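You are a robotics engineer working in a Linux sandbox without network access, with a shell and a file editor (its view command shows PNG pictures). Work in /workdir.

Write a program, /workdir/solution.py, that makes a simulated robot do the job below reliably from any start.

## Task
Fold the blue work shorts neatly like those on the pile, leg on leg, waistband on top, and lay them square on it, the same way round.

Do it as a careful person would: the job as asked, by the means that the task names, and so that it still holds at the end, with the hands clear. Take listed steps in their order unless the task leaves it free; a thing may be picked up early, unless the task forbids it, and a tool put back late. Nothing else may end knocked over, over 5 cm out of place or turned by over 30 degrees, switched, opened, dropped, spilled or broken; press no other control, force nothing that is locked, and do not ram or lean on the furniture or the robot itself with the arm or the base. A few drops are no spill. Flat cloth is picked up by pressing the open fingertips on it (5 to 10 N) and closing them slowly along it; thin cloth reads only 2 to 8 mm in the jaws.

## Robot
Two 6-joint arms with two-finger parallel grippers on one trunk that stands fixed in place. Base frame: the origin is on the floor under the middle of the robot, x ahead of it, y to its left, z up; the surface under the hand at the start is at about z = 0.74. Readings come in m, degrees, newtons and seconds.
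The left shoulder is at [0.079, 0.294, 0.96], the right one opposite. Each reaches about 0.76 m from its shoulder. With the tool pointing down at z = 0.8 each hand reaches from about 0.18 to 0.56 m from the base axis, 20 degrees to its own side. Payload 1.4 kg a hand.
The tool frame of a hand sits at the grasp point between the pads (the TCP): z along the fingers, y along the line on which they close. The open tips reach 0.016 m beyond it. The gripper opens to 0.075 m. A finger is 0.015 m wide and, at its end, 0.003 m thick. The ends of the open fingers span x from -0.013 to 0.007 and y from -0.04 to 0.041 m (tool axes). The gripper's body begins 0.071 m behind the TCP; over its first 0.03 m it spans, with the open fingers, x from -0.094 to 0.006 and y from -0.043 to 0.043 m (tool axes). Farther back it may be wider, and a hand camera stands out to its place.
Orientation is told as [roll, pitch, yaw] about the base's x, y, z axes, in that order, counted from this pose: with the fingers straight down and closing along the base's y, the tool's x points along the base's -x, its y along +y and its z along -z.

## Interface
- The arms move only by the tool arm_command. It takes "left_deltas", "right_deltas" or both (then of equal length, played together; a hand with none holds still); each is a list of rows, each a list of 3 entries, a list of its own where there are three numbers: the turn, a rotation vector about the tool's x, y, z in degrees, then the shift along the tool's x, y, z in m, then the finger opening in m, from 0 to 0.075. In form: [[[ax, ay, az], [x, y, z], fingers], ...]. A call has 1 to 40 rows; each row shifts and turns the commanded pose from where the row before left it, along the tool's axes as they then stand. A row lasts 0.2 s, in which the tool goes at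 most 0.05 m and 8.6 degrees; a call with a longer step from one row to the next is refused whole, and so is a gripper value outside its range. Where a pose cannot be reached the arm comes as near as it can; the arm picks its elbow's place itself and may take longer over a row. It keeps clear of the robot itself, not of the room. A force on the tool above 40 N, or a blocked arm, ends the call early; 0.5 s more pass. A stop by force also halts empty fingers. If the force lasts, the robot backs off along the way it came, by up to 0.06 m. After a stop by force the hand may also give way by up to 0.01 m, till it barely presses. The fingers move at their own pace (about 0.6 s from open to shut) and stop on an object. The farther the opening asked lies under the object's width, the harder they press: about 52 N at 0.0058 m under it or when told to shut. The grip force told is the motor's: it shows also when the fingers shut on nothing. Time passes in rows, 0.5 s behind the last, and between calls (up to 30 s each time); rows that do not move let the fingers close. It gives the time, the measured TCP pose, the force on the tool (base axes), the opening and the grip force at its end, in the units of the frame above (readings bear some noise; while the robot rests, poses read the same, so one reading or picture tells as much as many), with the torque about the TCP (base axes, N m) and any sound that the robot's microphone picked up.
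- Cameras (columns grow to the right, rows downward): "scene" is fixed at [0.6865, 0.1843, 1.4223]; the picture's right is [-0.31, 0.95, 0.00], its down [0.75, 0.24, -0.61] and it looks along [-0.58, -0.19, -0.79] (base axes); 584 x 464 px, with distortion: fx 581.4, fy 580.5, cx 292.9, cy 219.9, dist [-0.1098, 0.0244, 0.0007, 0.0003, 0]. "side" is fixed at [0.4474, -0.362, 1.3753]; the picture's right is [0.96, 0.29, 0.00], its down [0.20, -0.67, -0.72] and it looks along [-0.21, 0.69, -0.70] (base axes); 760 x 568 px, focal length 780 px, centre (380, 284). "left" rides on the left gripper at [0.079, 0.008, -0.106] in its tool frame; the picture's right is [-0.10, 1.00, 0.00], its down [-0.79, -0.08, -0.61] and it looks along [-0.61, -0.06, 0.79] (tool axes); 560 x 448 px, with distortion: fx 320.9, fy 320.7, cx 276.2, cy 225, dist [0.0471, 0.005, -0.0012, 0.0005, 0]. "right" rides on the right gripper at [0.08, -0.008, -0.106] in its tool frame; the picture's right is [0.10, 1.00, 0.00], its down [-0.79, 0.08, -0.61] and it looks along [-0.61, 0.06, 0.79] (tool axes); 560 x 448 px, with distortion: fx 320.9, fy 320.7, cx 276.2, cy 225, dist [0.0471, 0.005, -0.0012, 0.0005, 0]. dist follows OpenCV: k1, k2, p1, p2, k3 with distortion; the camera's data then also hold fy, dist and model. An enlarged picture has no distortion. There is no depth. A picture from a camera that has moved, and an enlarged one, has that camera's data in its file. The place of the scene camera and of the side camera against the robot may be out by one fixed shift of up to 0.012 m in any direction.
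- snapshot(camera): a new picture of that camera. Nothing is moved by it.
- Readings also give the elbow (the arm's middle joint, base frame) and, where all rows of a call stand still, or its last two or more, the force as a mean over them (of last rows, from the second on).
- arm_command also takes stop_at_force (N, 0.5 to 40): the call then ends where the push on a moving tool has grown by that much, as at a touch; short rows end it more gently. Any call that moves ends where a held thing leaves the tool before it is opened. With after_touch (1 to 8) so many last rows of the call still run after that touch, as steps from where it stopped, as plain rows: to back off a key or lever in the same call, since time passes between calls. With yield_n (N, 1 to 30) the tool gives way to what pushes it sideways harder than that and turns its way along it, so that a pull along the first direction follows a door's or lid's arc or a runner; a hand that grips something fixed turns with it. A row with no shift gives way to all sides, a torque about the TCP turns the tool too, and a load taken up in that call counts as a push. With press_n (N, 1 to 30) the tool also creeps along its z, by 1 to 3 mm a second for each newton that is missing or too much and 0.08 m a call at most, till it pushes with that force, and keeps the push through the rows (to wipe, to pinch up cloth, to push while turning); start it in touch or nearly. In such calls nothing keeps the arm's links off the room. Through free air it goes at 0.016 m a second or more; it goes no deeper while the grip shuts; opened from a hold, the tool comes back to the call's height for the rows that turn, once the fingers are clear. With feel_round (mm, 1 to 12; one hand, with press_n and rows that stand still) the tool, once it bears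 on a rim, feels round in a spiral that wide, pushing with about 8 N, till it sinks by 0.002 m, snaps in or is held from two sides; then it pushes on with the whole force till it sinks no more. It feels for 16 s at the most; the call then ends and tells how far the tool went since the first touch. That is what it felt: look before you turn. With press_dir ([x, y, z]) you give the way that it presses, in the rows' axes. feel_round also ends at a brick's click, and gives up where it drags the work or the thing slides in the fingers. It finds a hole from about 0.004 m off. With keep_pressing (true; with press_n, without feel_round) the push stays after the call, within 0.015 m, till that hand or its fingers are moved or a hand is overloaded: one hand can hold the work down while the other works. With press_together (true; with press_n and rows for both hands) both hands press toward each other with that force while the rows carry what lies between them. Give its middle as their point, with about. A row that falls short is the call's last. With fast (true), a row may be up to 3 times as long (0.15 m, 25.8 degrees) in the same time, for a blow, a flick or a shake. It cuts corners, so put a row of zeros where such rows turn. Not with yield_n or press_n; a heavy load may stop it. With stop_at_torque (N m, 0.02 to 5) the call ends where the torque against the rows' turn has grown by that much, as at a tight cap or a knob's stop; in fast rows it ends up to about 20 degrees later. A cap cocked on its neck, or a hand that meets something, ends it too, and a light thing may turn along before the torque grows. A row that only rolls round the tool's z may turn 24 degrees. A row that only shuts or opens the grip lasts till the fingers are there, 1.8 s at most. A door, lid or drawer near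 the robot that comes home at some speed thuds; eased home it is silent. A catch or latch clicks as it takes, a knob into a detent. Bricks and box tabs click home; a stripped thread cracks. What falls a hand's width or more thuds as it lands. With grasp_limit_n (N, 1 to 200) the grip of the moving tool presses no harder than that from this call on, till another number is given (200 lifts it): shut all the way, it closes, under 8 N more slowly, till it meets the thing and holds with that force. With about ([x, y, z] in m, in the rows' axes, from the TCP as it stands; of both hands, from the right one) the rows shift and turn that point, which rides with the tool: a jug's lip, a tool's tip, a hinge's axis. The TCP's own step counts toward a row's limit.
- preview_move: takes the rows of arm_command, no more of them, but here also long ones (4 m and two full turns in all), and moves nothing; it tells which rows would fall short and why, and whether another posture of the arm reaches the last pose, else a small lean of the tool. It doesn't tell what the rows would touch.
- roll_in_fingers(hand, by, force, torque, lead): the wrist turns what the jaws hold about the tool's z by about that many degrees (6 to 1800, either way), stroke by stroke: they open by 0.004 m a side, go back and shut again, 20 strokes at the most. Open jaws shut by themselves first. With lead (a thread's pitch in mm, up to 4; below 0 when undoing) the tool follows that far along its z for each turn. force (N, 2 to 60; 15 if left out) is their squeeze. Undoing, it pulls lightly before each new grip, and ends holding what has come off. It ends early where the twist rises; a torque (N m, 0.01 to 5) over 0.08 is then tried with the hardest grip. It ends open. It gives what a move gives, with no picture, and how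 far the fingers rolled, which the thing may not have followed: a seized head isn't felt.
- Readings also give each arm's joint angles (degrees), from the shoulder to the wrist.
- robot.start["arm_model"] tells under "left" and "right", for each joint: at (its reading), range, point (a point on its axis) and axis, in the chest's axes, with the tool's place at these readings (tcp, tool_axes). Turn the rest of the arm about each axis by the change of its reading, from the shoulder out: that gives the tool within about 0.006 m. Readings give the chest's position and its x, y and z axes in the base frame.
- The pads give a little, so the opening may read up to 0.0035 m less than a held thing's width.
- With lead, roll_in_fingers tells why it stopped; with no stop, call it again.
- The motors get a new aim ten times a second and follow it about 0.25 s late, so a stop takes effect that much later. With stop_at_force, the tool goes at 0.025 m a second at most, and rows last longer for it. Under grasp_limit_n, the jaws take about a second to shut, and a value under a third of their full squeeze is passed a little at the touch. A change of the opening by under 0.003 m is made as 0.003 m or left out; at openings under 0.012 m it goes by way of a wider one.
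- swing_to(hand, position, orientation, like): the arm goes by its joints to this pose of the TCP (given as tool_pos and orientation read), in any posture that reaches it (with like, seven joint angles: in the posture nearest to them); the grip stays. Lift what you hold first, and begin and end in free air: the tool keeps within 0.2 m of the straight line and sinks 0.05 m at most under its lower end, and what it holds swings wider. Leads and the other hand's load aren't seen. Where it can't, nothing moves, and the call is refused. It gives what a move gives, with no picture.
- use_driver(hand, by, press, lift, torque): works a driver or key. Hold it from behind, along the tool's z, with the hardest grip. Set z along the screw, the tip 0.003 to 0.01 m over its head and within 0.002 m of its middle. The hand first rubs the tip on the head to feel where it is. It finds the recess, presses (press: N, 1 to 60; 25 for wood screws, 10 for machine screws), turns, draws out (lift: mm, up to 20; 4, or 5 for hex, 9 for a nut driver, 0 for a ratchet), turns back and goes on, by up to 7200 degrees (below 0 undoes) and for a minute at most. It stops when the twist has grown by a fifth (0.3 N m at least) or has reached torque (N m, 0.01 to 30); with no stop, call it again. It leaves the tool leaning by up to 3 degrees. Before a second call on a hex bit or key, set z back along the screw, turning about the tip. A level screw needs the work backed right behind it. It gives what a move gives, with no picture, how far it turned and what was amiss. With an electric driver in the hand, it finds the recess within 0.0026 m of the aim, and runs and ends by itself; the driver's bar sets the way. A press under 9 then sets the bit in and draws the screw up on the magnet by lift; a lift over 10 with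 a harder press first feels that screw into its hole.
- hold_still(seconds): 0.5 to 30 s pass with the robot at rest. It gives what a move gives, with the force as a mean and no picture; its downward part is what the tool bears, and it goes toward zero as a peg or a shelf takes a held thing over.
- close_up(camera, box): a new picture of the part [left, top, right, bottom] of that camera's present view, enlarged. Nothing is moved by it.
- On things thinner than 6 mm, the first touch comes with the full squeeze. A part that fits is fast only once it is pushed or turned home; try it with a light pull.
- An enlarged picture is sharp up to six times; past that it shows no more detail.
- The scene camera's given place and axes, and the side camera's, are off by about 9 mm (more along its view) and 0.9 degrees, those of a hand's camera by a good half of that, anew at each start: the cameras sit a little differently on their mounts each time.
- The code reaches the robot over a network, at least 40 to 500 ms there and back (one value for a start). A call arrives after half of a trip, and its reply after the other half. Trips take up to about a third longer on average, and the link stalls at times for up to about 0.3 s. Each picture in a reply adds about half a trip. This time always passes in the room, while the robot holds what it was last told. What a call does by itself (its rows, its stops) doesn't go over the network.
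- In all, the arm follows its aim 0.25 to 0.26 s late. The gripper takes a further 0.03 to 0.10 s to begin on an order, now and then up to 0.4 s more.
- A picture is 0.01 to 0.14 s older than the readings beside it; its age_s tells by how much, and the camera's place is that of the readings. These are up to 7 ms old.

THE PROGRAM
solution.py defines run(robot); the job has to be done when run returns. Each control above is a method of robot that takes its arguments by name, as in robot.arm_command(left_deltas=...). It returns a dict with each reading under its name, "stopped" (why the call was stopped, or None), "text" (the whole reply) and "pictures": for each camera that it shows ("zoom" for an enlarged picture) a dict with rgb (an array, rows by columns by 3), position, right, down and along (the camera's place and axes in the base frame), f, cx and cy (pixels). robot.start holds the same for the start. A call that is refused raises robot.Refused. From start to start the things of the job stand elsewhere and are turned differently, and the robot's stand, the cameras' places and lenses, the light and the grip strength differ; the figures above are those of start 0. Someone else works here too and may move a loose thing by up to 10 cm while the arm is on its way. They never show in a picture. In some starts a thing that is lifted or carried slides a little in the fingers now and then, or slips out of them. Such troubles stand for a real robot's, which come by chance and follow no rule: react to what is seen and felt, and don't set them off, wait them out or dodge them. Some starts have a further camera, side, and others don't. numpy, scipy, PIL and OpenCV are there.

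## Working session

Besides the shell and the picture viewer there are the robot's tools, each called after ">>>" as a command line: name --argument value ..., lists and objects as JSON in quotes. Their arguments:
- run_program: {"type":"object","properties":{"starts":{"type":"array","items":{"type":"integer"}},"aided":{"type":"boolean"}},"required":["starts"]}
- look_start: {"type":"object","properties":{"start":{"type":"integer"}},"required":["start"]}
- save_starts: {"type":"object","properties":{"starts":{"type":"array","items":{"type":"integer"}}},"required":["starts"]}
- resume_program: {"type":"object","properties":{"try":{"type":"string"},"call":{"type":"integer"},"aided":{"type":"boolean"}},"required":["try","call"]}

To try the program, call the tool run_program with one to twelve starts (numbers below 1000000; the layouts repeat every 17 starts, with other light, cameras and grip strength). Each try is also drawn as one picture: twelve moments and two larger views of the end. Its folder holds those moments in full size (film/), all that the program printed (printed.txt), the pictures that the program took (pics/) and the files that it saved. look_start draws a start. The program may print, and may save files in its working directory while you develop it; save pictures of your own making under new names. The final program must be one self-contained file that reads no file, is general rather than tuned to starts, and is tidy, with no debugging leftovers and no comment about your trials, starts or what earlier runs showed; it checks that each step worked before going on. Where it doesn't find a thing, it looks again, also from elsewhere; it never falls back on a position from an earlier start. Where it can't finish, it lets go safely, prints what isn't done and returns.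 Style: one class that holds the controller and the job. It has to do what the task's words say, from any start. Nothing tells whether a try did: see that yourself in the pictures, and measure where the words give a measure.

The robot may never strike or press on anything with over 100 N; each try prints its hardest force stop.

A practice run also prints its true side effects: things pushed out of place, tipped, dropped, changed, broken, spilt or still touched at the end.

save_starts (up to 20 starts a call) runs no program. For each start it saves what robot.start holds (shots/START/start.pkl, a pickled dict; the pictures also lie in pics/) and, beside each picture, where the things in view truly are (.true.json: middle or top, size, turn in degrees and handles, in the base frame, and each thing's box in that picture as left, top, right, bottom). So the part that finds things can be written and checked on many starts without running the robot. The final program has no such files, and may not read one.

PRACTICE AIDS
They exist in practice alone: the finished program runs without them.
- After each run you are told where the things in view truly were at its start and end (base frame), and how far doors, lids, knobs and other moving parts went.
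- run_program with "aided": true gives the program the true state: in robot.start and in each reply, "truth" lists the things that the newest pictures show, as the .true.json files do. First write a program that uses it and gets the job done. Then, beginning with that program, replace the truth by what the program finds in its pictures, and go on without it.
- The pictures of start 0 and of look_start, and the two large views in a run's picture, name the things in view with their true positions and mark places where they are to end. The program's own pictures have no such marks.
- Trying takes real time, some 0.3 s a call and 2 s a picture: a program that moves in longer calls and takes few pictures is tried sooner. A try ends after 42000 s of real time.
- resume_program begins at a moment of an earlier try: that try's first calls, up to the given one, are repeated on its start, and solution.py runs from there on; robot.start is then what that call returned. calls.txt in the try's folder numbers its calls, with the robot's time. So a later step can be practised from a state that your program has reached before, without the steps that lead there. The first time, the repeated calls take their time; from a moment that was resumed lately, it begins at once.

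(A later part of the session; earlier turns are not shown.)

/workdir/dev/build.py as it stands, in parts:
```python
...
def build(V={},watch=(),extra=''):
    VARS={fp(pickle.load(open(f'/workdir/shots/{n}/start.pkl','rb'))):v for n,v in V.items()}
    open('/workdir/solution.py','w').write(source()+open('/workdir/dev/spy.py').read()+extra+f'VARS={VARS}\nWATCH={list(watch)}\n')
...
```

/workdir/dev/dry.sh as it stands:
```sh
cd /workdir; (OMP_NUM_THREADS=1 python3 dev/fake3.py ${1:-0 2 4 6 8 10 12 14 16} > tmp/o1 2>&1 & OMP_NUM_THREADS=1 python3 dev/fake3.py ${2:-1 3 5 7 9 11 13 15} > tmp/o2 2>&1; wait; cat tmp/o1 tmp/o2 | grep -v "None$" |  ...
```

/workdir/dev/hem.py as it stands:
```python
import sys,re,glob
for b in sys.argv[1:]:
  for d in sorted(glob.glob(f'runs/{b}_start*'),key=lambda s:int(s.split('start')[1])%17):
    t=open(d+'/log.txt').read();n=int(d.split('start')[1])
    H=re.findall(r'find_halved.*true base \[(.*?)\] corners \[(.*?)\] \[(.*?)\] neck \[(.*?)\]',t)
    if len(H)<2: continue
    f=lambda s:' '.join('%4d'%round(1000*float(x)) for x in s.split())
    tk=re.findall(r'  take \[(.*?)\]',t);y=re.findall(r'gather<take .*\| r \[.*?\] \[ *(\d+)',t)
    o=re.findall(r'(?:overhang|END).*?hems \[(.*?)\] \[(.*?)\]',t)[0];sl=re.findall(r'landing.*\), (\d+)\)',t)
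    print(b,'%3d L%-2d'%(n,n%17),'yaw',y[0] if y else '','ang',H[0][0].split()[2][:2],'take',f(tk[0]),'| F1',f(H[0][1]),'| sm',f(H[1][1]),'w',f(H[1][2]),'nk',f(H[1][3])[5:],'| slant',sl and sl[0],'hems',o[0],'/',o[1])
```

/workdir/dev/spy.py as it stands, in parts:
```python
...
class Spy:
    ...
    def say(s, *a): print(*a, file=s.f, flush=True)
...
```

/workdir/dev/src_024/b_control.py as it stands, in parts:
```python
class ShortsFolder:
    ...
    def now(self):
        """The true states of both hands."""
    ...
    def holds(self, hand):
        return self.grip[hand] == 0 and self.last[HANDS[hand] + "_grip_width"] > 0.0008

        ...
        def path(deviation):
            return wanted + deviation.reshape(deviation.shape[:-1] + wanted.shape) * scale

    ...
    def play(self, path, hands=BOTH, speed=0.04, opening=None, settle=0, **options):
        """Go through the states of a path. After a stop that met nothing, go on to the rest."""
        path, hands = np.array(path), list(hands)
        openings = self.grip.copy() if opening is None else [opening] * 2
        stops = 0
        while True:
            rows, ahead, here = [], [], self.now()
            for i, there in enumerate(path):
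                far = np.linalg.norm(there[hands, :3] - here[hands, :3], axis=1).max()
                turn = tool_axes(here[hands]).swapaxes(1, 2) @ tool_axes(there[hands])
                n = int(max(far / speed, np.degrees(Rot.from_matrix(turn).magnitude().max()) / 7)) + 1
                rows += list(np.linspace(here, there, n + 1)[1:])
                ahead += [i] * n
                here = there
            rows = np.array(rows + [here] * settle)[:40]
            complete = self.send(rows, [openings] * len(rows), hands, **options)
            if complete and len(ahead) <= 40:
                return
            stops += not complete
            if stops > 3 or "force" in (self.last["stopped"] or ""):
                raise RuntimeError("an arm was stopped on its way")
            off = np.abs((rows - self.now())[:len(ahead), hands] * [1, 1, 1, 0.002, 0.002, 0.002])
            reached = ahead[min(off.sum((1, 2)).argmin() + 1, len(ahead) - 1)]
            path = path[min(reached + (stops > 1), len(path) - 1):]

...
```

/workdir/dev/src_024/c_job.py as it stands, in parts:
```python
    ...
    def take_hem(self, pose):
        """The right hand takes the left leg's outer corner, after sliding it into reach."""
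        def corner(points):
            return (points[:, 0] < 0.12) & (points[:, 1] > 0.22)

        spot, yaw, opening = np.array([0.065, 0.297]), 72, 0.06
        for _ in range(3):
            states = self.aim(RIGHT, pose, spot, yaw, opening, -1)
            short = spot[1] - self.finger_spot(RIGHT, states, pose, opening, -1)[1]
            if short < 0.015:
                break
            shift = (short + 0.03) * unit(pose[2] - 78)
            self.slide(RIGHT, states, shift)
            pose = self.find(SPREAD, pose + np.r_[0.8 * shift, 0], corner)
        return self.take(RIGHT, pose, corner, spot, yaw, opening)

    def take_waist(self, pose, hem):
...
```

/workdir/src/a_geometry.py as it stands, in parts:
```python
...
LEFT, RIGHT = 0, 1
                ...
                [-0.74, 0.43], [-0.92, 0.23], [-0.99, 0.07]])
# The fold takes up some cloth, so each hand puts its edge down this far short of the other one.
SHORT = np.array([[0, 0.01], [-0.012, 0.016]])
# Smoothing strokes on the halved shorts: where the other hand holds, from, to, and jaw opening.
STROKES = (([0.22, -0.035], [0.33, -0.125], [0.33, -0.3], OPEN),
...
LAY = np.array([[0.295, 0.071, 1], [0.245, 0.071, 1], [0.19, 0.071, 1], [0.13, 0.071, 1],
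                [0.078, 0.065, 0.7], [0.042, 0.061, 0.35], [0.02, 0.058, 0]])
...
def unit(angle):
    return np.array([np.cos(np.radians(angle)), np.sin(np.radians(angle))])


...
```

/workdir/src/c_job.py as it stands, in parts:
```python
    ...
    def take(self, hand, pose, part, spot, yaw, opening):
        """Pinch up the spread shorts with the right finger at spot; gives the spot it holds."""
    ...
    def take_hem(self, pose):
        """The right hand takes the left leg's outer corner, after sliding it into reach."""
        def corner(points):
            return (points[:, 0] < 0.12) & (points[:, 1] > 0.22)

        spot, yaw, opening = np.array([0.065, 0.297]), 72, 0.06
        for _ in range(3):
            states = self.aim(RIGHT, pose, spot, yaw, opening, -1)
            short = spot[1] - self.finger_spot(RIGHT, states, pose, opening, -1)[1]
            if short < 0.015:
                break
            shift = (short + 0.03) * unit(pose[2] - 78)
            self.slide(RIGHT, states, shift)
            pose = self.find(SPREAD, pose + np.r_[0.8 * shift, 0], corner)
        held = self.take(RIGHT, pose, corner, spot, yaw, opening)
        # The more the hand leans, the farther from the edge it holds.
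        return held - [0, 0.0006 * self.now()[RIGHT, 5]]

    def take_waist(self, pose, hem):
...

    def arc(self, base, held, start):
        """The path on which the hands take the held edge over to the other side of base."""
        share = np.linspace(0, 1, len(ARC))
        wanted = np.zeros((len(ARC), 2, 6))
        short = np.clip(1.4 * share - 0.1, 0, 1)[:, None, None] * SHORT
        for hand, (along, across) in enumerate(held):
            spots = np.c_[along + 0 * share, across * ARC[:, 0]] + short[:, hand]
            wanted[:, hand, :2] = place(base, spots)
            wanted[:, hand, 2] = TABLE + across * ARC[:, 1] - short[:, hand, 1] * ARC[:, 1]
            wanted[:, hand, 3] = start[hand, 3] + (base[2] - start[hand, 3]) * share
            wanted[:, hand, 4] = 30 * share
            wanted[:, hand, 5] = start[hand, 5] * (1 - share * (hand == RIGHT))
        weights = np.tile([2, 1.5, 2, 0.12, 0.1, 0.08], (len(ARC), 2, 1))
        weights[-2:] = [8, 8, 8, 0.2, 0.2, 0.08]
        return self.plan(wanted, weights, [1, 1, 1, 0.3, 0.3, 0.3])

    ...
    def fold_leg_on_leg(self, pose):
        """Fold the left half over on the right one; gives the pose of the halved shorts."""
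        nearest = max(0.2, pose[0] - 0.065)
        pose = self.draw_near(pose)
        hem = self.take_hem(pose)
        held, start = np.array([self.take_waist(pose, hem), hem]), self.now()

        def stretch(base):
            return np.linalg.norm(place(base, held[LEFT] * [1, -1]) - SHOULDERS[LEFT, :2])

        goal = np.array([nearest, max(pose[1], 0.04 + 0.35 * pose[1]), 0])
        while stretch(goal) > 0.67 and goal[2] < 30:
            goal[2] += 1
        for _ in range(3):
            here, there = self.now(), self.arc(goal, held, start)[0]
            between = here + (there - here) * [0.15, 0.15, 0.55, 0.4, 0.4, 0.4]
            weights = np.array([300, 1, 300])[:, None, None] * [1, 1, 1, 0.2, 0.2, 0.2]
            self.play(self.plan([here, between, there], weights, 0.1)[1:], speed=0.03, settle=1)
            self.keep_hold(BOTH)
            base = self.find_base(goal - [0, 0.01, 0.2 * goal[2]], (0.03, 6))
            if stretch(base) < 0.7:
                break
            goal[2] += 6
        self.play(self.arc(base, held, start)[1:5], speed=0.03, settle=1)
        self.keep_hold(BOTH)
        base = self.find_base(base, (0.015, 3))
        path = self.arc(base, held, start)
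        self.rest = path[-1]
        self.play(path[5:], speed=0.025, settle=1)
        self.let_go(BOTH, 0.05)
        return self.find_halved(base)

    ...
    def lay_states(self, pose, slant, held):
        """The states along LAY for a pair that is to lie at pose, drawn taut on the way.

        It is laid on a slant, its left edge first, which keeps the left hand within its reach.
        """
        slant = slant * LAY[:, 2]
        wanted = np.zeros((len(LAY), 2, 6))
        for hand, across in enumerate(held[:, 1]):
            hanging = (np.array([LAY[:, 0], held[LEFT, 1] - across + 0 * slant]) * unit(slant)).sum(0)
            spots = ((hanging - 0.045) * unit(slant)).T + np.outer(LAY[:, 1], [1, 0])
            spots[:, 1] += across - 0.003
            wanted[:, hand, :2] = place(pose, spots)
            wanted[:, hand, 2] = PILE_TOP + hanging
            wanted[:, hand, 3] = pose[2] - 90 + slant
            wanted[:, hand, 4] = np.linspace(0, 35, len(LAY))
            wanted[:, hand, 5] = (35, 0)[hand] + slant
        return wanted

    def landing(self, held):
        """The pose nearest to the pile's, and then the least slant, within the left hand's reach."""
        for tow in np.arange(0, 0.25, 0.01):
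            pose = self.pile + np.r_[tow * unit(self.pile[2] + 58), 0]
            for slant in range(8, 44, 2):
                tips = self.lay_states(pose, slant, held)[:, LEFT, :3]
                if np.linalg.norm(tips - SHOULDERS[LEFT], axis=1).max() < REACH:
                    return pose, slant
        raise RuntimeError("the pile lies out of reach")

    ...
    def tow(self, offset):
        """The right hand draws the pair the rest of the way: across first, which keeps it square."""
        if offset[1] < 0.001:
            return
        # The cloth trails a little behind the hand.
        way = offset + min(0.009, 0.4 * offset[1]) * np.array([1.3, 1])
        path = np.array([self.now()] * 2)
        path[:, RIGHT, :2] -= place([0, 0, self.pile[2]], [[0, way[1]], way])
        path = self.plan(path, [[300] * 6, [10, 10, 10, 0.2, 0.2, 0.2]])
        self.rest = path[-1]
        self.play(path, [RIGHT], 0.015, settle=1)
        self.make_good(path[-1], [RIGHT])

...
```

```bash
cd /workdir; python3 - <<'E'
import sys;sys.path.insert(0,'dev');from ed import *
sub(J,"""        held = self.take(RIGHT, pose, corner, spot, yaw, opening)
        # The more the hand leans, the farther from the edge it holds.
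        return held - [0, 0.0006 * self.now()[RIGHT, 5]]
""","""        return self.take(RIGHT, pose, corner, spot, yaw, opening)
""")
sub(G,"""# The fold takes up some cloth, so each hand puts its edge down this far short of the other one.
SHORT = np.array([[0, 0.01], [-0.012, 0.016]])
""","")
sub(J,"def arc(self, base, held, start):","def arc(self, base, held, start, short):")
sub(J,"[:, None, None] * SHORT","[:, None, None] * short")
sub(J,"""        hem = self.take_hem(pose)
""","""        hem = self.take_hem(pose)
        # The fold takes up some cloth, and so does a leaning pinch: each hand stops this short.
        short = np.array([[0, 0.01], [-0.012, 0.016 + 0.0006 * self.now()[RIGHT, 5]]])
""")
s=open(J).read().replace("self.arc(goal, held, start)","self.arc(goal, held, start, short)").replace("self.arc(base, held, start)","self.arc(base, held, start, short)");open(J,'w').write(s)
sub(C,"""                n = int(max(far / speed, np.degrees(Rot.from_matrix(turn).magnitude().max()) / 7)) + 1
""","""                angle = np.degrees(Rot.from_matrix(turn).magnitude().max())
                n = int(max(far / speed, angle / 7)) + 1
""")
sub(J,"""            hanging = (np.array([LAY[:, 0], held[LEFT, 1] - across + 0 * slant]) * unit(slant)).sum(0)
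""","""            hanging = LAY[:, 0] * unit(slant)[0] + (held[LEFT, 1] - across) * unit(slant)[1]
""")
sub(J,'''"""The pose nearest to the pile's, and then the least slant, within the left hand's reach."""''','''"""The pose nearest to the pile's, and the least slant, within the left hand's reach."""''')
sub(J,'''"""The right hand draws the pair the rest of the way: across first, which keeps it square."""''','''"""The right hand draws the pair the rest of the way, across first to keep it square."""''')
E
awk 'length>100{print FILENAME": "FNR": "length}' src/*.py
cat > dev/v5.py <<'E'
import sys;sys.path.insert(0,'dev');from build import *
V={204:dict(KH=(1,1)),209:dict(KH=(2,0)),211:dict(KH=(4,1)),212:dict(GA=3),240:{},241:{},247:{},249:{},233:{},200:{},259:{},203:{}}
print({k:k%17 for k in V})
extra='''
_keep, _gather = ShortsFolder.keep_hold, ShortsFolder.gather
def keep_hold(c, hands):
    c.nk = getattr(c, 'nk', 0) + 1
    if getattr(c, 'KH', (0,))[0] == c.nk:
        c.robot.say('    FAULT'); c.play([c.now()], [c.KH[1]], opening=0.03, settle=3); c.play([c.now()], [c.KH[1]], opening=0.0, settle=1); c.grip[c.KH[1]] = 0.001
    return _keep(c, hands)
def gather(c, *a):
    c.ng = getattr(c, 'ng', 0) + 1
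    r = _gather(c, *a)
    if getattr(c, 'GA', 0) == c.ng: c.robot.say('    FAULT'); return False
    return r
ShortsFolder.keep_hold, ShortsFolder.gather = keep_hold, gather
'''
build(V,[],extra)
E
python3 dev/v5.py; cat dev/fake3.py | head -60; bash dev/dry.sh "204 209 240 200" "211 212 259 233"
```

```text
{204: 0, 209: 5, 211: 7, 212: 8, 240: 2, 241: 3, 247: 9, 249: 11, 233: 12, 200: 13, 259: 4, 203: 16}
"""dry run with drawn pictures, scripted cloth and false joint offsets"""
import sys,pickle,json,glob,os,time
sys.path.insert(0,'/workdir/dev');from mk import PILE
src=open('/workdir/solution.py').read();ns={};exec(compile(src,'solution','exec'),ns);globals().update({k:v for k,v in ns.items() if k[0]!='_'})
class Fake:
    class Refused(Exception): pass
    def __init__(s,n):
        s.start=pickle.load(open(f'/workdir/shots/{n}/start.pkl','rb'));s.o=dict(s.start,text='',stopped=None);m=n%17;rng=np.random.default_rng(n)
        s.pose=np.array([.245 if m in(9,10,13) else .295 if m==6 else .195,.04 if m==8 else -.01 if m in(2,3,11,15,16) else -.06 if m in(12,14) else -.11 if m in(1,4,13) else .09,0])
        a=rng.uniform(-6,6);s.pile=np.r_[np.array(PILE[m])-place([0,0,a],[.139,-.158]),a];s.shape=SPREAD.copy()
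        s.t=ShortsFolder(s);s.t.bias=rng.normal(size=36)*0.8;s.packet=None;s.err=[]
    def attach(s,c):
        s.c=c
        def hook(name,f):
            g=getattr(c,name)
            def inner(*a,**k): f(*a);return g(*a,**k)
            setattr(c,name,inner)
        def base(b,d):
            if d[0]>0.02: s.pose=np.array(b)+[.005,-.008,-1]
            s.shape=HALVED
        hook('find_base',base)
        def find(o,p,part=None,*a):
            if part is not None and part.__name__=='corner': s.shape=SPREAD.copy();s.shape[4:6]+=p[:2]-s.pose[:2]
            if part is None and o is SPREAD: s.pose=np.array(p)
        hook('find',find)
        def lay(h,*a):
            if len(h)==1: s.shape=None
        hook('let_go',lay);c.mount_shift=lambda v:np.zeros(3)
    def arm_command(s,left_deltas=None,right_deltas=None,**kw):
        o=dict(s.o);n=0
        for h,rows in(('left',left_deltas),('right',right_deltas)):
            if rows is None: continue
            p=np.array(o[h+'_tool_pos']);R=Rot.from_euler('xyz',o[h+'_orientation'],degrees=True).as_matrix()@DOWN;n=len(rows);assert 1<=n<=40
            for a,d,g in rows:
                assert np.linalg.norm(d)<=0.05 and np.linalg.norm(a)<=8.6 and 0<=g<=0.075,(h,a,d,g)
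                p=p+R@d;R=R@Rot.from_rotvec(a,degrees=True).as_matrix()
            o[h+'_tool_pos']=p.tolist();o[h+'_orientation']=Rot.from_matrix(R@DOWN).as_euler('xyz',degrees=True).tolist();o[h+'_grip_width']=max(g,0.004)
            if 'press_n' in kw:
                k=HANDS.index(h);s.t.last=s.c.last=o;s.err.append((s.t.now()-s.c.now())[k]);o[h+'_tool_pos'][2]+=0.744-s.t.now()[k,2]
        o['time_s']+=0.2*n+0.5;s.o=s.t.last=o;return o
    def snapshot(s,camera):
        p=dict(s.start['pictures'][camera])
        if camera in HANDS:
            R0,R=(Rot.from_euler('xyz',o[camera+'_orientation'],degrees=True).as_matrix() for o in(s.start,s.o));T=R@R0.T
            for k in('right','down','along'): p[k]=T@p[k]
            p['position']=np.array(s.o[camera+'_tool_pos'])+T@(np.array(p['position'])-s.start[camera+'_tool_pos'])
        im=np.zeros_like(p['rgb'])+np.uint8([200,150,100]);p['rgb']=im[:8,:8];v=s.t.view(camera,p);H,W=im.shape[:2]
        rays=rays_at(v,np.indices((W,H)).T.reshape(-1,2).astype(float));down=(rays@v.axes)[:,2]<-0.05
        def hit(poly,pose,z):
            M=cv2.fillPoly(np.zeros((1001,1001),np.uint8),[np.round((poly+.5)*1000)[:,::-1].astype(np.int32)],1)>0
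            return (look_up(M,(local(pose,on_level(v,rays,z)[0])[:,::-1]+.5)*1000)&down).reshape(H,W)
        if s.shape is not None: im[hit(s.shape,s.pose,TABLE)]=(70,90,135)
        for z in(.744,.755,.767): im[hit(FOLDED,s.pile,z)]=(70,90,135)
        im[(on_level(v,rays,.85)[0][:,0]<0.15).reshape(H,W)&(v.centre[2]>.85)|~down.reshape(H,W)]=70
        if camera in HANDS: im[200:,:200]=im[200:,360:]=im[330:]=200
        p['rgb']=im;return dict(pictures={camera:p})
os.makedirs('/workdir/tmp/f%s'%sys.argv[1],exist_ok=True);os.chdir('/workdir/tmp/f%s'%sys.argv[1])
for n in sys.argv[1:]:
    t=time.time();f=Fake(int(n));ns['run'](f)
    print(n,'cpu %.0f'%(time.time()-t),'tip err',np.abs(np.array(f.err or [[0]*6])).max(0)*[1e3,1e3,1e3,1,1,1],'pile err',f.c.pile-f.pile if f.c.pile is not None else None)
204 cpu 25 landing (array([ 0.28 , -0.256, 0.234]), 10) [ 0.28 -0.256 0.234] Not done, from this step on: folding them leg on leg (the shorts or the pile don't lie as they should).
209 cpu 22 
240 cpu 20 landing (array([ 0.223, -0.352, 1.76 ]), 16) [ 0.223 -0.352 1.76 ]
200 cpu 24 landing (array([ 0.314, -0.36 , 1.613]), 30) [ 0.258 -0.455 1.613]
211 cpu 27 landing (array([ 0.269, -0.245, -0.431]), 8) [ 0.269 -0.245 -0.431] landing (array([ 0.269, -0.245, -0.428]), 8) [ 0.269 -0.245 -0.428]
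212 cpu 26 landing (array([ 0.275, -0.297, 1.058]), 16) [ 0.275 -0.297 1.058]
259 cpu 23 landing (array([ 0.34 , -0.344, 0.863]), 32) [ 0.267 -0.463 0.863]
233 cpu 22 landing (array([ 0.267, -0.374, -5.029]), 32) [ 0.255 -0.39 -5.029] 
```

>>> run_program --starts '[204,209,211,212,240,241,247,249,233,200,259,203]' --aided true

```text
start 204: the program ran to its end; ended at 134 s after 83 calls; force stops 0; side effects: none; picture: runs/025_start204/film.png
truly, at the start (base frame, m): blue work shorts middle [0.433, 0.09, 0.743], its own corners (two of the hem, then the upper outer ends) [[0.195, 0.407, 0.746], [0.195, -0.227, 0.746], [0.675, -0.108, 0.747], [0.674, 0.285, 0.751]], the middle of its top edge [0.675, 0.09, 0.742], 100% lying open; folded blue shorts middle [0.419, -0.413, 0.764], turned -84.0 degrees; folded blue shorts middle [0.424, -0.407, 0.748], turned -87.0 degrees; yellow duster middle [0.342, 0.558, 0.756], its own corners [[0.371, 0.53, 0.743], [0.343, 0.424, 0.741], [0.268, 0.576, 0.766], [0.403, 0.657, 0.741]], 28% lying open
truly, at the end (base frame, m): blue work shorts middle [0.431, 0.076, 0.743], its own corners (two of the hem, then the upper outer ends) [[0.212, 0.32, 0.742], [0.195, -0.228, 0.744], [0.675, -0.109, 0.745], [0.661, 0.286, 0.749]], the middle of its top edge [0.674, 0.09, 0.742], 96% lying open; folded blue shorts middle [0.419, -0.413, 0.764], turned -84.0 degrees; folded blue shorts middle [0.424, -0.407, 0.748], turned -87.0 degrees; yellow duster middle [0.342, 0.558, 0.756], its own corners [[0.371, 0.53, 0.743], [0.343, 0.424, 0.741], [0.268, 0.576, 0.766], [0.403, 0.657, 0.741]], 28% lying open
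Not done, from this step on: folding them leg on leg (the shorts or the pile don't lie as they should).
{'KH': (1, 1)} t=134 hems [ 10 592] [-64  49] waist [425 117] [453 511] neck [445 315] box [ 10 592] [-64  49] [425 117] [453 511] top 0.771

start 209: the program ran to its end; ended at 237 s after 140 calls; force stops 0; side effects: none; picture: runs/025_start209/film.png
truly, at the start (base frame, m): blue work shorts middle [0.433, 0.09, 0.743], its own corners (two of the hem, then the upper outer ends) [[0.195, 0.407, 0.746], [0.195, -0.227, 0.746], [0.675, -0.108, 0.747], [0.674, 0.285, 0.751]], the middle of its top edge [0.675, 0.09, 0.742], 100% lying open; folded blue shorts middle [0.342, -0.403, 0.764], turned -84.0 degrees; folded blue shorts middle [0.347, -0.396, 0.748], turned -87.0 degrees; yellow duster middle [0.342, 0.558, 0.756], its own corners [[0.371, 0.53, 0.743], [0.343, 0.424, 0.741], [0.267, 0.576, 0.766], [0.403, 0.657, 0.741]], 28% lying open
truly, at the end (base frame, m): blue work shorts middle [0.419, -0.004, 0.749], its own corners (two of the hem, then the upper outer ends) [[0.225, -0.022, 0.752], [0.196, -0.198, 0.743], [0.647, -0.027, 0.743], [0.653, -0.019, 0.785]], the middle of its top edge [0.613, 0.144, 0.763], 46% lying open; folded blue shorts middle [0.342, -0.403, 0.764], turned -84.0 degrees; folded blue shorts middle [0.347, -0.396, 0.748], turned -87.0 degrees; yellow duster middle [0.342, 0.558, 0.756], its own corners [[0.371, 0.53, 0.743], [0.343, 0.424, 0.741], [0.267, 0.576, 0.766], [0.403, 0.657, 0.741]], 28% lying open
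Not done, from this step on: folding them leg on leg (the shorts or the pile don't lie as they should).
{'KH': (2, 0)} t=237 hems [ 62 233] [15 61] waist [482 184] [488 191] neck [466 357] box [ 25 344] [15 61] [492 177] [464 363] top 0.792

start 211: the program ran to its end; ended at 225 s after 164 calls; force stops 0; side effects: none; picture: runs/025_start211/film.png
truly, at the start (base frame, m): blue work shorts middle [0.433, 0.09, 0.743], its own corners (two of the hem, then the upper outer ends) [[0.195, 0.407, 0.746], [0.195, -0.227, 0.746], [0.675, -0.108, 0.747], [0.674, 0.285, 0.751]], the middle of its top edge [0.675, 0.09, 0.742], 100% lying open; folded blue shorts middle [0.407, -0.406, 0.764], turned -89.0 degrees; folded blue shorts middle [0.412, -0.4, 0.748], turned -91.0 degrees; yellow duster middle [0.342, 0.558, 0.756], its own corners [[0.371, 0.53, 0.743], [0.343, 0.424, 0.741], [0.268, 0.576, 0.766], [0.403, 0.657, 0.741]], 28% lying open
truly, at the end (base frame, m): blue work shorts middle [0.428, -0.024, 0.755], its own corners (two of the hem, then the upper outer ends) [[0.361, -0.202, 0.762], [0.354, -0.213, 0.743], [0.58, -0.094, 0.744], [0.561, -0.091, 0.769]], the middle of its top edge [0.593, 0.095, 0.754], 27% lying open; folded blue shorts middle [0.407, -0.406, 0.764], turned -89.0 degrees; folded blue shorts middle [0.412, -0.4, 0.748], turned -91.0 degrees; yellow duster middle [0.342, 0.558, 0.756], its own corners [[0.371, 0.53, 0.743], [0.343, 0.424, 0.741], [0.268, 0.576, 0.766], [0.403, 0.657, 0.741]], 28% lying open
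Not done, from this step on: folding them across and laying them square on the pile (the shorts or the pile don't lie as they should).
{'KH': (4, 1)} t=224 hems [97 46] [89 35] waist [317 150] [298 154] neck [334 339] box [ 30 311] [89 35] [317 150] [334 339] top 0.802

start 212: the program ran to its end; ended at 254 s after 161 calls; force stops 0; side effects: none; picture: runs/025_start212/film.png
truly, at the start (base frame, m): blue work shorts middle [0.433, 0.04, 0.743], its own corners (two of the hem, then the upper outer ends) [[0.195, 0.357, 0.746], [0.195, -0.277, 0.746], [0.675, -0.158, 0.747], [0.674, 0.235, 0.751]], the middle of its top edge [0.675, 0.04, 0.742], 100% lying open; yellow duster middle [0.342, 0.508, 0.756], its own corners [[0.371, 0.48, 0.743], [0.343, 0.374, 0.741], [0.267, 0.526, 0.766], [0.403, 0.607, 0.741]], 28% lying open
truly, at the end (base frame, m): blue work shorts middle [0.406, -0.445, 0.781], its own corners (two of the hem, then the upper outer ends) [[0.448, -0.623, 0.771], [0.467, -0.627, 0.771], [0.557, -0.515, 0.774], [0.537, -0.507, 0.804]], the middle of its top edge [0.56, -0.324, 0.789], 31% lying open; folded blue shorts middle [0.416, -0.457, 0.764], turned -93.0 degrees; folded blue shorts middle [0.422, -0.451, 0.748], turned -95.0 degrees; yellow duster middle [0.342, 0.508, 0.756], its own corners [[0.371, 0.48, 0.743], [0.343, 0.374, 0.741], [0.267, 0.526, 0.766], [0.403, 0.607, 0.741]], 28% lying open
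{'GA': 3} t=254 hems [ 180 -323] [ 199 -326] waist [ 283 -209] [ 262 -202] neck [276 -18] box [  -2 -276] [ 199 -326] [276 -18] [25 -4] top 0.804

start 240: the program ran to its end; ended at 220 s after 131 calls; force stops 0; side effects: none; picture: runs/025_start240/film.png
truly, at the start (base frame, m): blue work shorts middle [0.433, -0.01, 0.743], its own corners (two of the hem, then the upper outer ends) [[0.195, 0.307, 0.746], [0.195, -0.327, 0.746], [0.675, -0.208, 0.747], [0.674, 0.185, 0.751]], the middle of its top edge [0.675, -0.01, 0.742], 100% lying open; yellow duster middle [0.342, 0.458, 0.756], its own corners [[0.371, 0.43, 0.743], [0.343, 0.324, 0.741], [0.268, 0.476, 0.766], [0.403, 0.557, 0.741]], 28% lying open; folded blue shorts middle [0.365, -0.507, 0.764], turned -89.0 degrees; folded blue shorts middle [0.37, -0.5, 0.748], turned -92.0 degrees
truly, at the end (base frame, m): blue work shorts middle [0.348, -0.492, 0.781], its own corners (two of the hem, then the upper outer ends) [[0.387, -0.675, 0.771], [0.416, -0.68, 0.771], [0.514, -0.543, 0.778], [0.494, -0.532, 0.801]], the middle of its top edge [0.501, -0.351, 0.787], 32% lying open; folded blue shorts middle [0.365, -0.507, 0.764], turned -89.0 degrees; folded blue shorts middle [0.37, -0.5, 0.748], turned -92.0 degrees; yellow duster middle [0.342, 0.458, 0.756], its own corners [[0.371, 0.43, 0.743], [0.343, 0.324, 0.741], [0.268, 0.476, 0.766], [0.403, 0.557, 0.741]], 28% lying open
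{} t=220 hems [ 158 -327] [ 187 -332] waist [ 287 -197] [ 268 -186] neck [278  -5] box [22 -5] [  -2 -286] [ 187 -332] [278  -5] top 0.804

start 241: the program ran to its end; ended at 237 s after 130 calls; force stops 0; side effects: none; picture: runs/025_start241/film.png
truly, at the start (base frame, m): blue work shorts middle [0.433, -0.01, 0.743], its own corners (two of the hem, then the upper outer ends) [[0.195, 0.307, 0.746], [0.195, -0.327, 0.746], [0.675, -0.208, 0.747], [0.674, 0.185, 0.751]], the middle of its top edge [0.675, -0.01, 0.742], 100% lying open; folded blue shorts middle [0.329, -0.509, 0.764], turned -86.0 degrees; folded blue shorts middle [0.334, -0.503, 0.748], turned -89.0 degrees; yellow duster middle [0.342, 0.458, 0.756], its own corners [[0.371, 0.43, 0.743], [0.343, 0.324, 0.741], [0.268, 0.476, 0.766], [0.403, 0.557, 0.741]], 28% lying open
truly, at the end (base frame, m): blue work shorts middle [0.314, -0.489, 0.781], its own corners (two of the hem, then the upper outer ends) [[0.365, -0.657, 0.774], [0.393, -0.672, 0.768], [0.482, -0.533, 0.78], [0.462, -0.521, 0.803]], the middle of its top edge [0.459, -0.341, 0.781], 32% lying open; folded blue shorts middle [0.329, -0.509, 0.764], turned -86.0 degrees; folded blue shorts middle [0.334, -0.503, 0.748], turned -89.0 degrees; yellow duster middle [0.342, 0.458, 0.756], its own corners [[0.371, 0.43, 0.743], [0.343, 0.324, 0.741], [0.268, 0.476, 0.766], [0.403, 0.557, 0.741]], 28% lying open; red sealant bottle middle [0.203, 0.644, 0.775], turned 22.0 degrees
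{} t=236 hems [ 165 -309] [ 191 -326] waist [ 290 -193] [ 271 -180] neck [280   0] box [24 -6] [   6 -272] [ 191 -326] [280   0] top 0.805

start 247: the program ran to its end; ended at 257 s after 145 calls; force stops 0; side effects: none; picture: runs/025_start247/film.png
truly, at the start (base frame, m): blue work shorts middle [0.483, 0.09, 0.743], its own corners (two of the hem, then the upper outer ends) [[0.245, 0.407, 0.746], [0.245, -0.227, 0.746], [0.725, -0.108, 0.747], [0.724, 0.285, 0.751]], the middle of its top edge [0.725, 0.09, 0.742], 100% lying open; yellow duster middle [0.392, 0.558, 0.756], its own corners [[0.421, 0.53, 0.743], [0.393, 0.424, 0.741], [0.318, 0.576, 0.766], [0.453, 0.657, 0.741]], 28% lying open; folded blue shorts middle [0.404, -0.414, 0.764], turned -85.0 degrees; folded blue shorts middle [0.409, -0.408, 0.748], turned -88.0 degrees
truly, at the end (base frame, m): blue work shorts middle [0.395, -0.397, 0.781], its own corners (two of the hem, then the upper outer ends) [[0.453, -0.572, 0.774], [0.494, -0.566, 0.759], [0.566, -0.422, 0.775], [0.538, -0.423, 0.804]], the middle of its top edge [0.524, -0.239, 0.789], 33% lying open; folded blue shorts middle [0.404, -0.414, 0.764], turned -85.0 degrees; folded blue shorts middle [0.409, -0.408, 0.748], turned -88.0 degrees; yellow duster middle [0.392, 0.558, 0.756], its own corners [[0.421, 0.53, 0.743], [0.393, 0.424, 0.741], [0.318, 0.576, 0.766], [0.453, 0.657, 0.741]], 28% lying open
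{} t=256 hems [ 174 -320] [ 215 -318] waist [ 300 -181] [ 272 -179] neck [274   5] box [ 15 -15] [  13 -289] [ 215 -318] [274   5] top 0.805

start 249: the program ran to its end; ended at 186 s after 132 calls; force stops 0; side effects: none; picture: runs/025_start249/film.png
truly, at the start (base frame, m): blue work shorts middle [0.433, -0.01, 0.743], its own corners (two of the hem, then the upper outer ends) [[0.195, 0.307, 0.746], [0.195, -0.327, 0.746], [0.675, -0.208, 0.747], [0.674, 0.185, 0.751]], the middle of its top edge [0.675, -0.01, 0.742], 100% lying open; yellow duster middle [0.342, 0.458, 0.756], its own corners [[0.371, 0.43, 0.743], [0.343, 0.324, 0.741], [0.268, 0.476, 0.766], [0.403, 0.557, 0.741]], 28% lying open; folded blue shorts middle [0.394, -0.508, 0.764], turned -94.0 degrees; folded blue shorts middle [0.4, -0.502, 0.748], turned -97.0 degrees
truly, at the end (base frame, m): blue work shorts middle [0.387, -0.482, 0.781], its own corners (two of the hem, then the upper outer ends) [[0.392, -0.645, 0.773], [0.452, -0.674, 0.762], [0.544, -0.536, 0.777], [0.521, -0.535, 0.802]], the middle of its top edge [0.54, -0.349, 0.788], 32% lying open; folded blue shorts middle [0.394, -0.508, 0.764], turned -94.0 degrees; folded blue shorts middle [0.4, -0.502, 0.748], turned -97.0 degrees; yellow duster middle [0.342, 0.458, 0.756], its own corners [[0.371, 0.43, 0.743], [0.343, 0.324, 0.741], [0.268, 0.476, 0.766], [0.403, 0.557, 0.741]], 28% lying open
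{} t=186 hems [ 147 -295] [ 208 -320] waist [ 291 -176] [ 268 -177] neck [274  10] box [  13 -277] [ 208 -320] [274  10] [21 -1] top 0.805

start 233: the program ran to its end; ended at 251 s after 132 calls; force stops 0; side effects: none; picture: runs/025_start233/film.png
truly, at the start (base frame, m): blue work shorts middle [0.433, -0.06, 0.743], its own corners (two of the hem, then the upper outer ends) [[0.195, 0.257, 0.746], [0.195, -0.377, 0.746], [0.675, -0.258, 0.747], [0.674, 0.135, 0.751]], the middle of its top edge [0.675, -0.06, 0.742], 100% lying open; yellow duster middle [0.342, 0.408, 0.756], its own corners [[0.371, 0.38, 0.743], [0.343, 0.274, 0.741], [0.267, 0.426, 0.766], [0.403, 0.507, 0.741]], 28% lying open; folded blue shorts middle [0.331, -0.569, 0.764], turned -86.0 degrees; folded blue shorts middle [0.336, -0.562, 0.748], turned -89.0 degrees
truly, at the end (base frame, m): blue work shorts middle [0.316, -0.546, 0.781], its own corners (two of the hem, then the upper outer ends) [[0.383, -0.694, 0.774], [0.406, -0.719, 0.77], [0.475, -0.607, 0.776], [0.454, -0.596, 0.8]], the middle of its top edge [0.462, -0.414, 0.787], 31% lying open; folded blue shorts middle [0.331, -0.569, 0.764], turned -86.0 degrees; yellow duster middle [0.342, 0.408, 0.756], its own corners [[0.371, 0.38, 0.743], [0.343, 0.274, 0.741], [0.267, 0.426, 0.766], [0.403, 0.507, 0.741]], 28% lying open; folded blue shorts middle [0.336, -0.562, 0.748], turned -89.0 degrees; black caddy middle [0.385, 0.71, 0.753], turned 0.0 degrees
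{} t=250 hems [ 182 -287] [ 203 -313] waist [ 280 -206] [ 260 -194] neck [280 -13] box [25  6] [   5 -270] [ 203 -313] [280 -13] top 0.803

start 200: the program ran to its end; ended at 251 s after 145 calls; force stops 0; side effects: none; picture: runs/025_start200/film.png
truly, at the start (base frame, m): blue work shorts middle [0.483, -0.11, 0.743], its own corners (two of the hem, then the upper outer ends) [[0.245, 0.207, 0.746], [0.245, -0.427, 0.746], [0.725, -0.308, 0.747], [0.724, 0.085, 0.751]], the middle of its top edge [0.725, -0.11, 0.742], 100% lying open; yellow duster middle [0.392, 0.358, 0.756], its own corners [[0.421, 0.33, 0.743], [0.393, 0.224, 0.741], [0.318, 0.376, 0.766], [0.453, 0.457, 0.741]], 28% lying open; folded blue shorts middle [0.425, -0.615, 0.764], turned -86.0 degrees; folded blue shorts middle [0.43, -0.609, 0.748], turned -89.0 degrees
truly, at the end (base frame, m): blue work shorts middle [0.419, -0.609, 0.782], its own corners (two of the hem, then the upper outer ends) [[0.496, -0.758, 0.77], [0.497, -0.78, 0.765], [0.569, -0.662, 0.772], [0.546, -0.67, 0.801]], the middle of its top edge [0.56, -0.483, 0.795], 30% lying open; yellow duster middle [0.392, 0.358, 0.756], its own corners [[0.421, 0.33, 0.743], [0.393, 0.224, 0.741], [0.318, 0.376, 0.766], [0.453, 0.457, 0.741]], 28% lying open; folded blue shorts middle [0.425, -0.615, 0.764], turned -86.0 degrees; folded blue shorts middle [0.43, -0.609, 0.748], turned -89.0 degrees; red sealant bottle middle [0.253, 0.544, 0.775], turned 22.0 degrees; purple threadlocker bottle middle [0.253, 0.602, 0.775], turned 22.0 degrees; black caddy middle [0.435, 0.66, 0.753], turned 0.0 degrees; yellow oil bottle middle [0.253, 0.66, 0.779], turned 22.0 degrees
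Not done, from this step on: folding them across and laying them square on the pile (the shorts stick out 0.033 m over the pile).
{} t=251 hems [ 200 -306] [ 199 -328] waist [ 279 -215] [ 256 -222] neck [283 -36] box [  -6 -277] [ 199 -328] [284 -31] [ 42 -12] top 0.817

start 259: the program ran to its end; ended at 222 s after 130 calls; force stops 0; side effects: none; picture: runs/025_start259/film.png
truly, at the start (base frame, m): blue work shorts middle [0.433, -0.11, 0.743], its own corners (two of the hem, then the upper outer ends) [[0.195, 0.207, 0.746], [0.195, -0.427, 0.746], [0.675, -0.308, 0.747], [0.674, 0.085, 0.751]], the middle of its top edge [0.675, -0.11, 0.742], 100% lying open; yellow duster middle [0.342, 0.358, 0.756], its own corners [[0.371, 0.33, 0.743], [0.343, 0.224, 0.741], [0.267, 0.376, 0.766], [0.403, 0.457, 0.741]], 28% lying open
truly, at the end (base frame, m): blue work shorts middle [0.395, -0.602, 0.781], its own corners (two of the hem, then the upper outer ends) [[0.417, -0.734, 0.773], [0.456, -0.783, 0.765], [0.543, -0.662, 0.776], [0.529, -0.663, 0.797]], the middle of its top edge [0.545, -0.477, 0.791], 31% lying open; folded blue shorts middle [0.406, -0.617, 0.764], turned -92.0 degrees; folded blue shorts middle [0.412, -0.611, 0.748], turned -94.0 degrees; black caddy middle [0.385, 0.66, 0.753], turned 0.0 degrees
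{} t=221 hems [ 154 -275] [ 195 -323] waist [ 277 -199] [ 264 -200] neck [273 -14] box [  -3 -280] [ 195 -323] [275 -13] [25 -3] top 0.801

start 203: the program ran to its end; ended at 190 s after 131 calls; force stops 0; side effects: none; picture: runs/025_start203/film.png
truly, at the start (base frame, m): blue work shorts middle [0.433, -0.01, 0.743], its own corners (two of the hem, then the upper outer ends) [[0.195, 0.307, 0.746], [0.195, -0.327, 0.746], [0.675, -0.208, 0.747], [0.674, 0.185, 0.751]], the middle of its top edge [0.675, -0.01, 0.742], 100% lying open; yellow duster middle [0.342, 0.458, 0.756], its own corners [[0.371, 0.43, 0.743], [0.343, 0.324, 0.741], [0.268, 0.476, 0.766], [0.403, 0.557, 0.741]], 28% lying open; folded blue shorts middle [0.345, -0.505, 0.764], turned -88.0 degrees; folded blue shorts middle [0.35, -0.498, 0.748], turned -91.0 degrees
truly, at the end (base frame, m): blue work shorts middle [0.323, -0.493, 0.782], its own corners (two of the hem, then the upper outer ends) [[0.365, -0.674, 0.772], [0.401, -0.661, 0.774], [0.49, -0.537, 0.776], [0.473, -0.544, 0.8]], the middle of its top edge [0.478, -0.356, 0.795], 32% lying open; folded blue shorts middle [0.345, -0.505, 0.764], turned -88.0 degrees; folded blue shorts middle [0.35, -0.498, 0.748], turned -91.0 degrees; yellow duster middle [0.342, 0.458, 0.756], its own corners [[0.371, 0.43, 0.743], [0.343, 0.324, 0.741], [0.268, 0.476, 0.766], [0.403, 0.557, 0.741]], 28% lying open; red sealant bottle middle [0.203, 0.644, 0.775], turned 22.0 degrees
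{} t=190 hems [ 153 -328] [ 190 -316] waist [ 283 -196] [ 266 -202] neck [277 -14] box [ 18 -13] [  13 -303] [ 190 -316] [278 -10] top 0.814
```

```bash
cd /workdir; OMP_NUM_THREADS=1 python3 dev/fin.py 025; python3 dev/hem.py 025; for s in 204 209 211; do echo == $s; sed -n '/FAULT/,$p' runs/025_start$s/log.txt | grep -E "fit@|put_down" | cut -c1-170|head -8; done; grep -E "landing|overhang|tow|make_good" runs/025_start200/log.txt | cut -c1-200; OMP_NUM_THREADS=1 python3 dev/top.py p 0.0012 4 025 212,240,241,247,249,233,200,259,203 square_up:right:-1
```

```text
ideal centre [ 116. -143.]
025 240 L2  sl 18 tow   0 pileerr  -3   3 -2.0 | c   6   0 | near  -2 far   9 left  -5 right -15 neck  -0  -5 hem -15 top 32 oh 4. 4. 9. 5.
025 241 L3  sl 10 tow   0 pileerr  -3   4 -1.2 | c   9   6 | near   6 far  12 left   0 right  -9 neck   2   0 hem -11 top 33 oh 5. 7. 0. 4.
025 259 L4  sl 38 tow 139 pileerr  -2   8 -1.0 | c  11  -0 | near  -3 far  -1 left  -3 right  -6 neck  -5 -14 hem  -7 top 29 oh  4. 11. 12. -3.
025 212 L8  sl 22 tow   0 pileerr   3   0 -0.6 | c  12  -4 | near  -2 far   5 left  -4 right  -9 neck  -2 -18 hem  -3 top 32 oh  2.  7. 14.  0.
025 247 L9  sl  8 tow   0 pileerr  -2   3 -1.4 | c  15   3 | near  13 far  22 left   5 right  -3 neck  -4   5 hem  13 top 33 oh 10. 23.  9.  7.
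025 249 L11 sl 26 tow   0 pileerr  -0   8 -1.4 | c  14  10 | near  13 far  13 left  10 right  -3 neck  -4  10 hem   6 top 33 oh 13. 19.  7.  3.
025 233 L12 sl 20 tow  30 pileerr  -6  -1 -1.8 | c   9   9 | near   5 far   2 left   6 right   4 neck   2 -13 hem   1 top 31 oh 5. 9. 4. 5.
025 200 L13 sl 32 tow 150 pileerr  -2  -0 -1.9 | c  17  -9 | near  -6 far   6 left -12 right -11 neck   5 -36 hem  -2 top 45 oh  6. 16. 33. -3.
025 203 L16 sl 14 tow   0 pileerr  -2   5 -1.5 | c   1  -2 | near  13 far   5 left -10 right -11 neck  -1 -14 hem -12 top 42 oh  5.  3.  5. 13.
025 240 L2  yaw  ang 15 take   72  301 | F1   23 -234 | sm   15 -322 w  461 -196 nk   -9 | slant 18 hems  158 -327 /  187 -332
025 241 L3  yaw  ang 15 take   69  299 | F1   32 -220 | sm   17 -307 w  459 -187 nk   -4 | slant 10 hems  165 -309 /  191 -326
025 259 L4  yaw  ang 21 take   66  295 | F1   43 -241 | sm   13 -322 w  469 -199 nk  -10 | slant 38 hems  154 -275 /  195 -323
025 209 L5  yaw  ang 6. take   83  289 | F1   50 -146 | sm   50 -146 w  475 -195 nk  -28 | slant [] hems  62 233 / 15 61
025 211 L7  yaw  ang 3. take   82  293 | F1   44 -227 | sm   13 -315 w  465 -196 nk   -9 | slant 8 hems 97 46 / 89 35
025 212 L8  yaw  ang 10 take   69  301 | F1   23 -244 | sm   15 -323 w  466 -197 nk  -10 | slant 22 hems  180 -323 /  199 -326
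025 247 L9  yaw  ang 11 take   67  301 | F1   20 -243 | sm   27 -327 w  468 -185 nk   -3 | slant 8 hems  174 -320 /  215 -318
025 249 L11 yaw  ang 14 take   89  297 | F1   54 -211 | sm   19 -308 w  460 -186 nk   -5 | slant 26 hems  147 -295 /  208 -320
025 233 L12 yaw  ang 19 take   65  299 | F1   23 -306 | sm   13 -316 w  465 -194 nk   -7 | slant 20 hems  182 -287 /  203 -313
025 200 L13 yaw  ang 23 take   72  294 | F1   58 -240 | sm    5 -326 w  461 -207 nk  -18 | slant 32 hems  200 -306 /  199 -328
025 203 L16 yaw  ang 14 take   83  295 | F1   -1 -252 | sm    9 -335 w  466 -208 nk  -18 | slant 14 hems  153 -328 /  190 -316
== 204
#49 let_go<put_down t=79 w=813 | l [0.429 0.374 0.998] [-78.   9.  26.] F[1. 1. 1.] w0.0600 | r [0.283 0.297 0.793] [85.  2. 46.] F[-2. -2. -2.] w0.0600 
#51 put_down<run t=86 w=836 | l [0.429 0.37  1.001] [-78.   8.  24.] F[-1. -0. -0.] w0.0750 | r [ 0.371 -0.376  0.979] [49. 10. 31.] F[-3.  3. -2.] w0.0750 
    fit@55 find<run [0.188 0.095 0.353] from [0.189 0.094 0.162] seen 0.68 bare 0.18 | true base [0.194 0.089 0.113] corners [0.018 0.231] [0.467 0.196] neck [0.48 0.  ] 
    fit@60 find<run [0.189 0.095 0.277] from [0.189 0.094 0.162] seen 0.72 bare 0.18 | true base [0.194 0.089 0.113] corners [0.018 0.231] [0.467 0.196] neck [0.48 0.  ] 
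    fit@60 find<run [0.189 0.095 0.272] from [0.185 0.089 0.162] seen 0.72 bare 0.18 | true base [0.194 0.089 0.113] corners [0.018 0.231] [0.467 0.196] neck [0.48 0.  ] 
    fit@65 find<run [0.188 0.095 0.442] from [0.189 0.094 0.162] seen 0.69 bare 0.19 | true base [0.194 0.089 0.113] corners [0.018 0.231] [0.467 0.196] neck [0.48 0.  ] 
    fit@65 find<run [0.188 0.095 0.442] from [0.185 0.089 0.162] seen 0.69 bare 0.19 | true base [0.194 0.089 0.113] corners [0.018 0.231] [0.467 0.196] neck [0.48 0.  ] 
    fit@70 find<run [0.189 0.095 0.549] from [0.189 0.094 0.162] seen 0.65 bare 0.19 | true base [0.194 0.089 0.113] corners [0.018 0.231] [0.467 0.196] neck [0.48 0.  ] 
== 209
#58 put_down<run t=100 w=1393 | r [0.26  0.29  0.772] [76.  1. 33.] F[-1. -2.  2.] w0.0029 
#59 let_go<put_down t=101 w=1430 | l [0.597 0.269 0.838] [-19.  -3.  43.] F[ 4.  0. -1.] w0.0600 | r [0.26  0.29  0.769] [76.  1. 32.] F[ 1.  2. -1.] w0.0600 
#61 put_down<run t=108 w=1502 | l [0.431 0.37  1.   ] [-78.   8.  24.] F[ 1. -0. -1.] w0.0749 | r [ 0.369 -0.381  0.982] [49. 10. 30.] F[-3.  2. -2.] w0.0749 
    fit@65 find<run [0.18  0.077 5.552] from [ 0.194  0.089 -0.04 ] seen 0.84 bare 0.11 | true base [0.182 0.086 4.697] corners [0.088 0.122] [0.458 0.194] neck [0.475 0.
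    fit@75 find<take_hem [ 0.388 -0.128 43.392] from [ 0.206 -0.007  5.552] seen 0.65 bare 0.07 | true base [0.182 0.086 4.697] corners [0.148 0.024] [0.451 0.193] neck [
    fit@80 take<take_hem [ 0.386 -0.13  44.02 ] from [ 0.388 -0.128 43.392] seen 0.69 bare 0.09 | true base [0.182 0.086 4.697] corners [0.148 0.024] [0.451 0.193] neck [
    fit@90 take<take_waist [0.175 0.061 6.249] from [0.18  0.077 5.552] seen 0.95 bare 0.00 | true base [0.181 0.086 4.881] corners [0.108 0.119] [0.457 0.191] neck [ 0.4
    fit@99 find_base<fold_leg_on_leg [0.17  0.095 6.54 ] from [ 0.2    0.067 10.4  ] seen 0.18 bare 0.01 | true base [0.174 0.117 4.776] corners [0.044 0.165] [0.451 0.13
== 211
#128 put_down<run t=175 w=3868 | l [0.417 0.056 0.764] [-88.   3.  39.] F[-2.  1.  4.] w0.0080 
#129 let_go<put_down t=177 w=3939 | l [0.417 0.057 0.765] [-88.   3.  39.] F[-0.  0.  2.] w0.0597 | r [ 0.422 -0.178  0.878] [-88.  19.   5.] F[-1.  1.  1.] w0.0597 
#131 put_down<run t=184 w=3999 | l [0.432 0.368 1.003] [-78.   8.  24.] F[-4. -0. -2.] w0.0749 | r [ 0.371 -0.381  0.982] [49. 10. 30.] F[-1.  2. -1.] w0.0749 
    fit@136 find<find_halved [0.104 0.048 6.492] from [0.189 0.088 2.573] seen 0.31 bare 0.41 | true base [ 0.278  0.095 13.958] corners [ 0.009 -0.308] [ 0.23  -0.249] n
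    fit@141 find<find_halved [0.104 0.047 6.746] from [0.189 0.088 2.573] seen 0.32 bare 0.43 | true base [ 0.278  0.095 13.958] corners [ 0.009 -0.308] [ 0.23  -0.249] n
    fit@141 find<find_halved [ 0.278  0.094 13.22 ] from [ 0.234  0.073 22.573] seen 0.36 bare 0.61 | true base [ 0.278  0.095 13.958] corners [ 0.009 -0.308] [ 0.23  -0.
    fit@146 find<find_halved [0.104 0.05  6.319] from [0.189 0.088 2.573] seen 0.37 bare 0.42 | true base [ 0.278  0.095 13.958] corners [ 0.009 -0.308] [ 0.23  -0.249] n
    fit@146 find<find_halved [ 0.278  0.093 13.439] from [ 0.224  0.061 27.573] seen 0.36 bare 0.61 | true base [ 0.278  0.095 13.958] corners [ 0.009 -0.308] [ 0.23  -0.
     landing (array([ 0.353, -0.332,  2.134]), 32) [ 0.278 -0.462  2.134]
#126 make_good<fold_onto_pile t=200 w=4208 | l [ 0.594 -0.251  1.024] [-53.   4.  89.] F[-6.  6. -0.] w0.0084 | r [ 0.704 -0.415  1.141] [-54.  45.  57.] F[-9.  3. -6.] w0.0076 
#129 make_good<fold_onto_pile t=210 w=4564 | l [ 0.387 -0.368  0.79 ] [-91.  42.  54.] F[-2.  6.  1.] w0.0061 | r [ 0.399 -0.6    0.793] [-87.  54.   7.] F[ 2. -1. -2.] w0.0074 
#132 tow<fold_onto_pile t=219 w=4796 | r [ 0.311 -0.739  0.792] [-89.  54.   7.] F[ 2. -4. -3.] w0.0074 
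    overhang [ 6. 16. 33. -3.] hems [ 200 -306] [ 199 -328] waist [ 279 -215] [ 256 -222] neck [283 -36] box [  -6 -277] [ 199 -328] [284 -31] [ 42 -12] top 0.817
```

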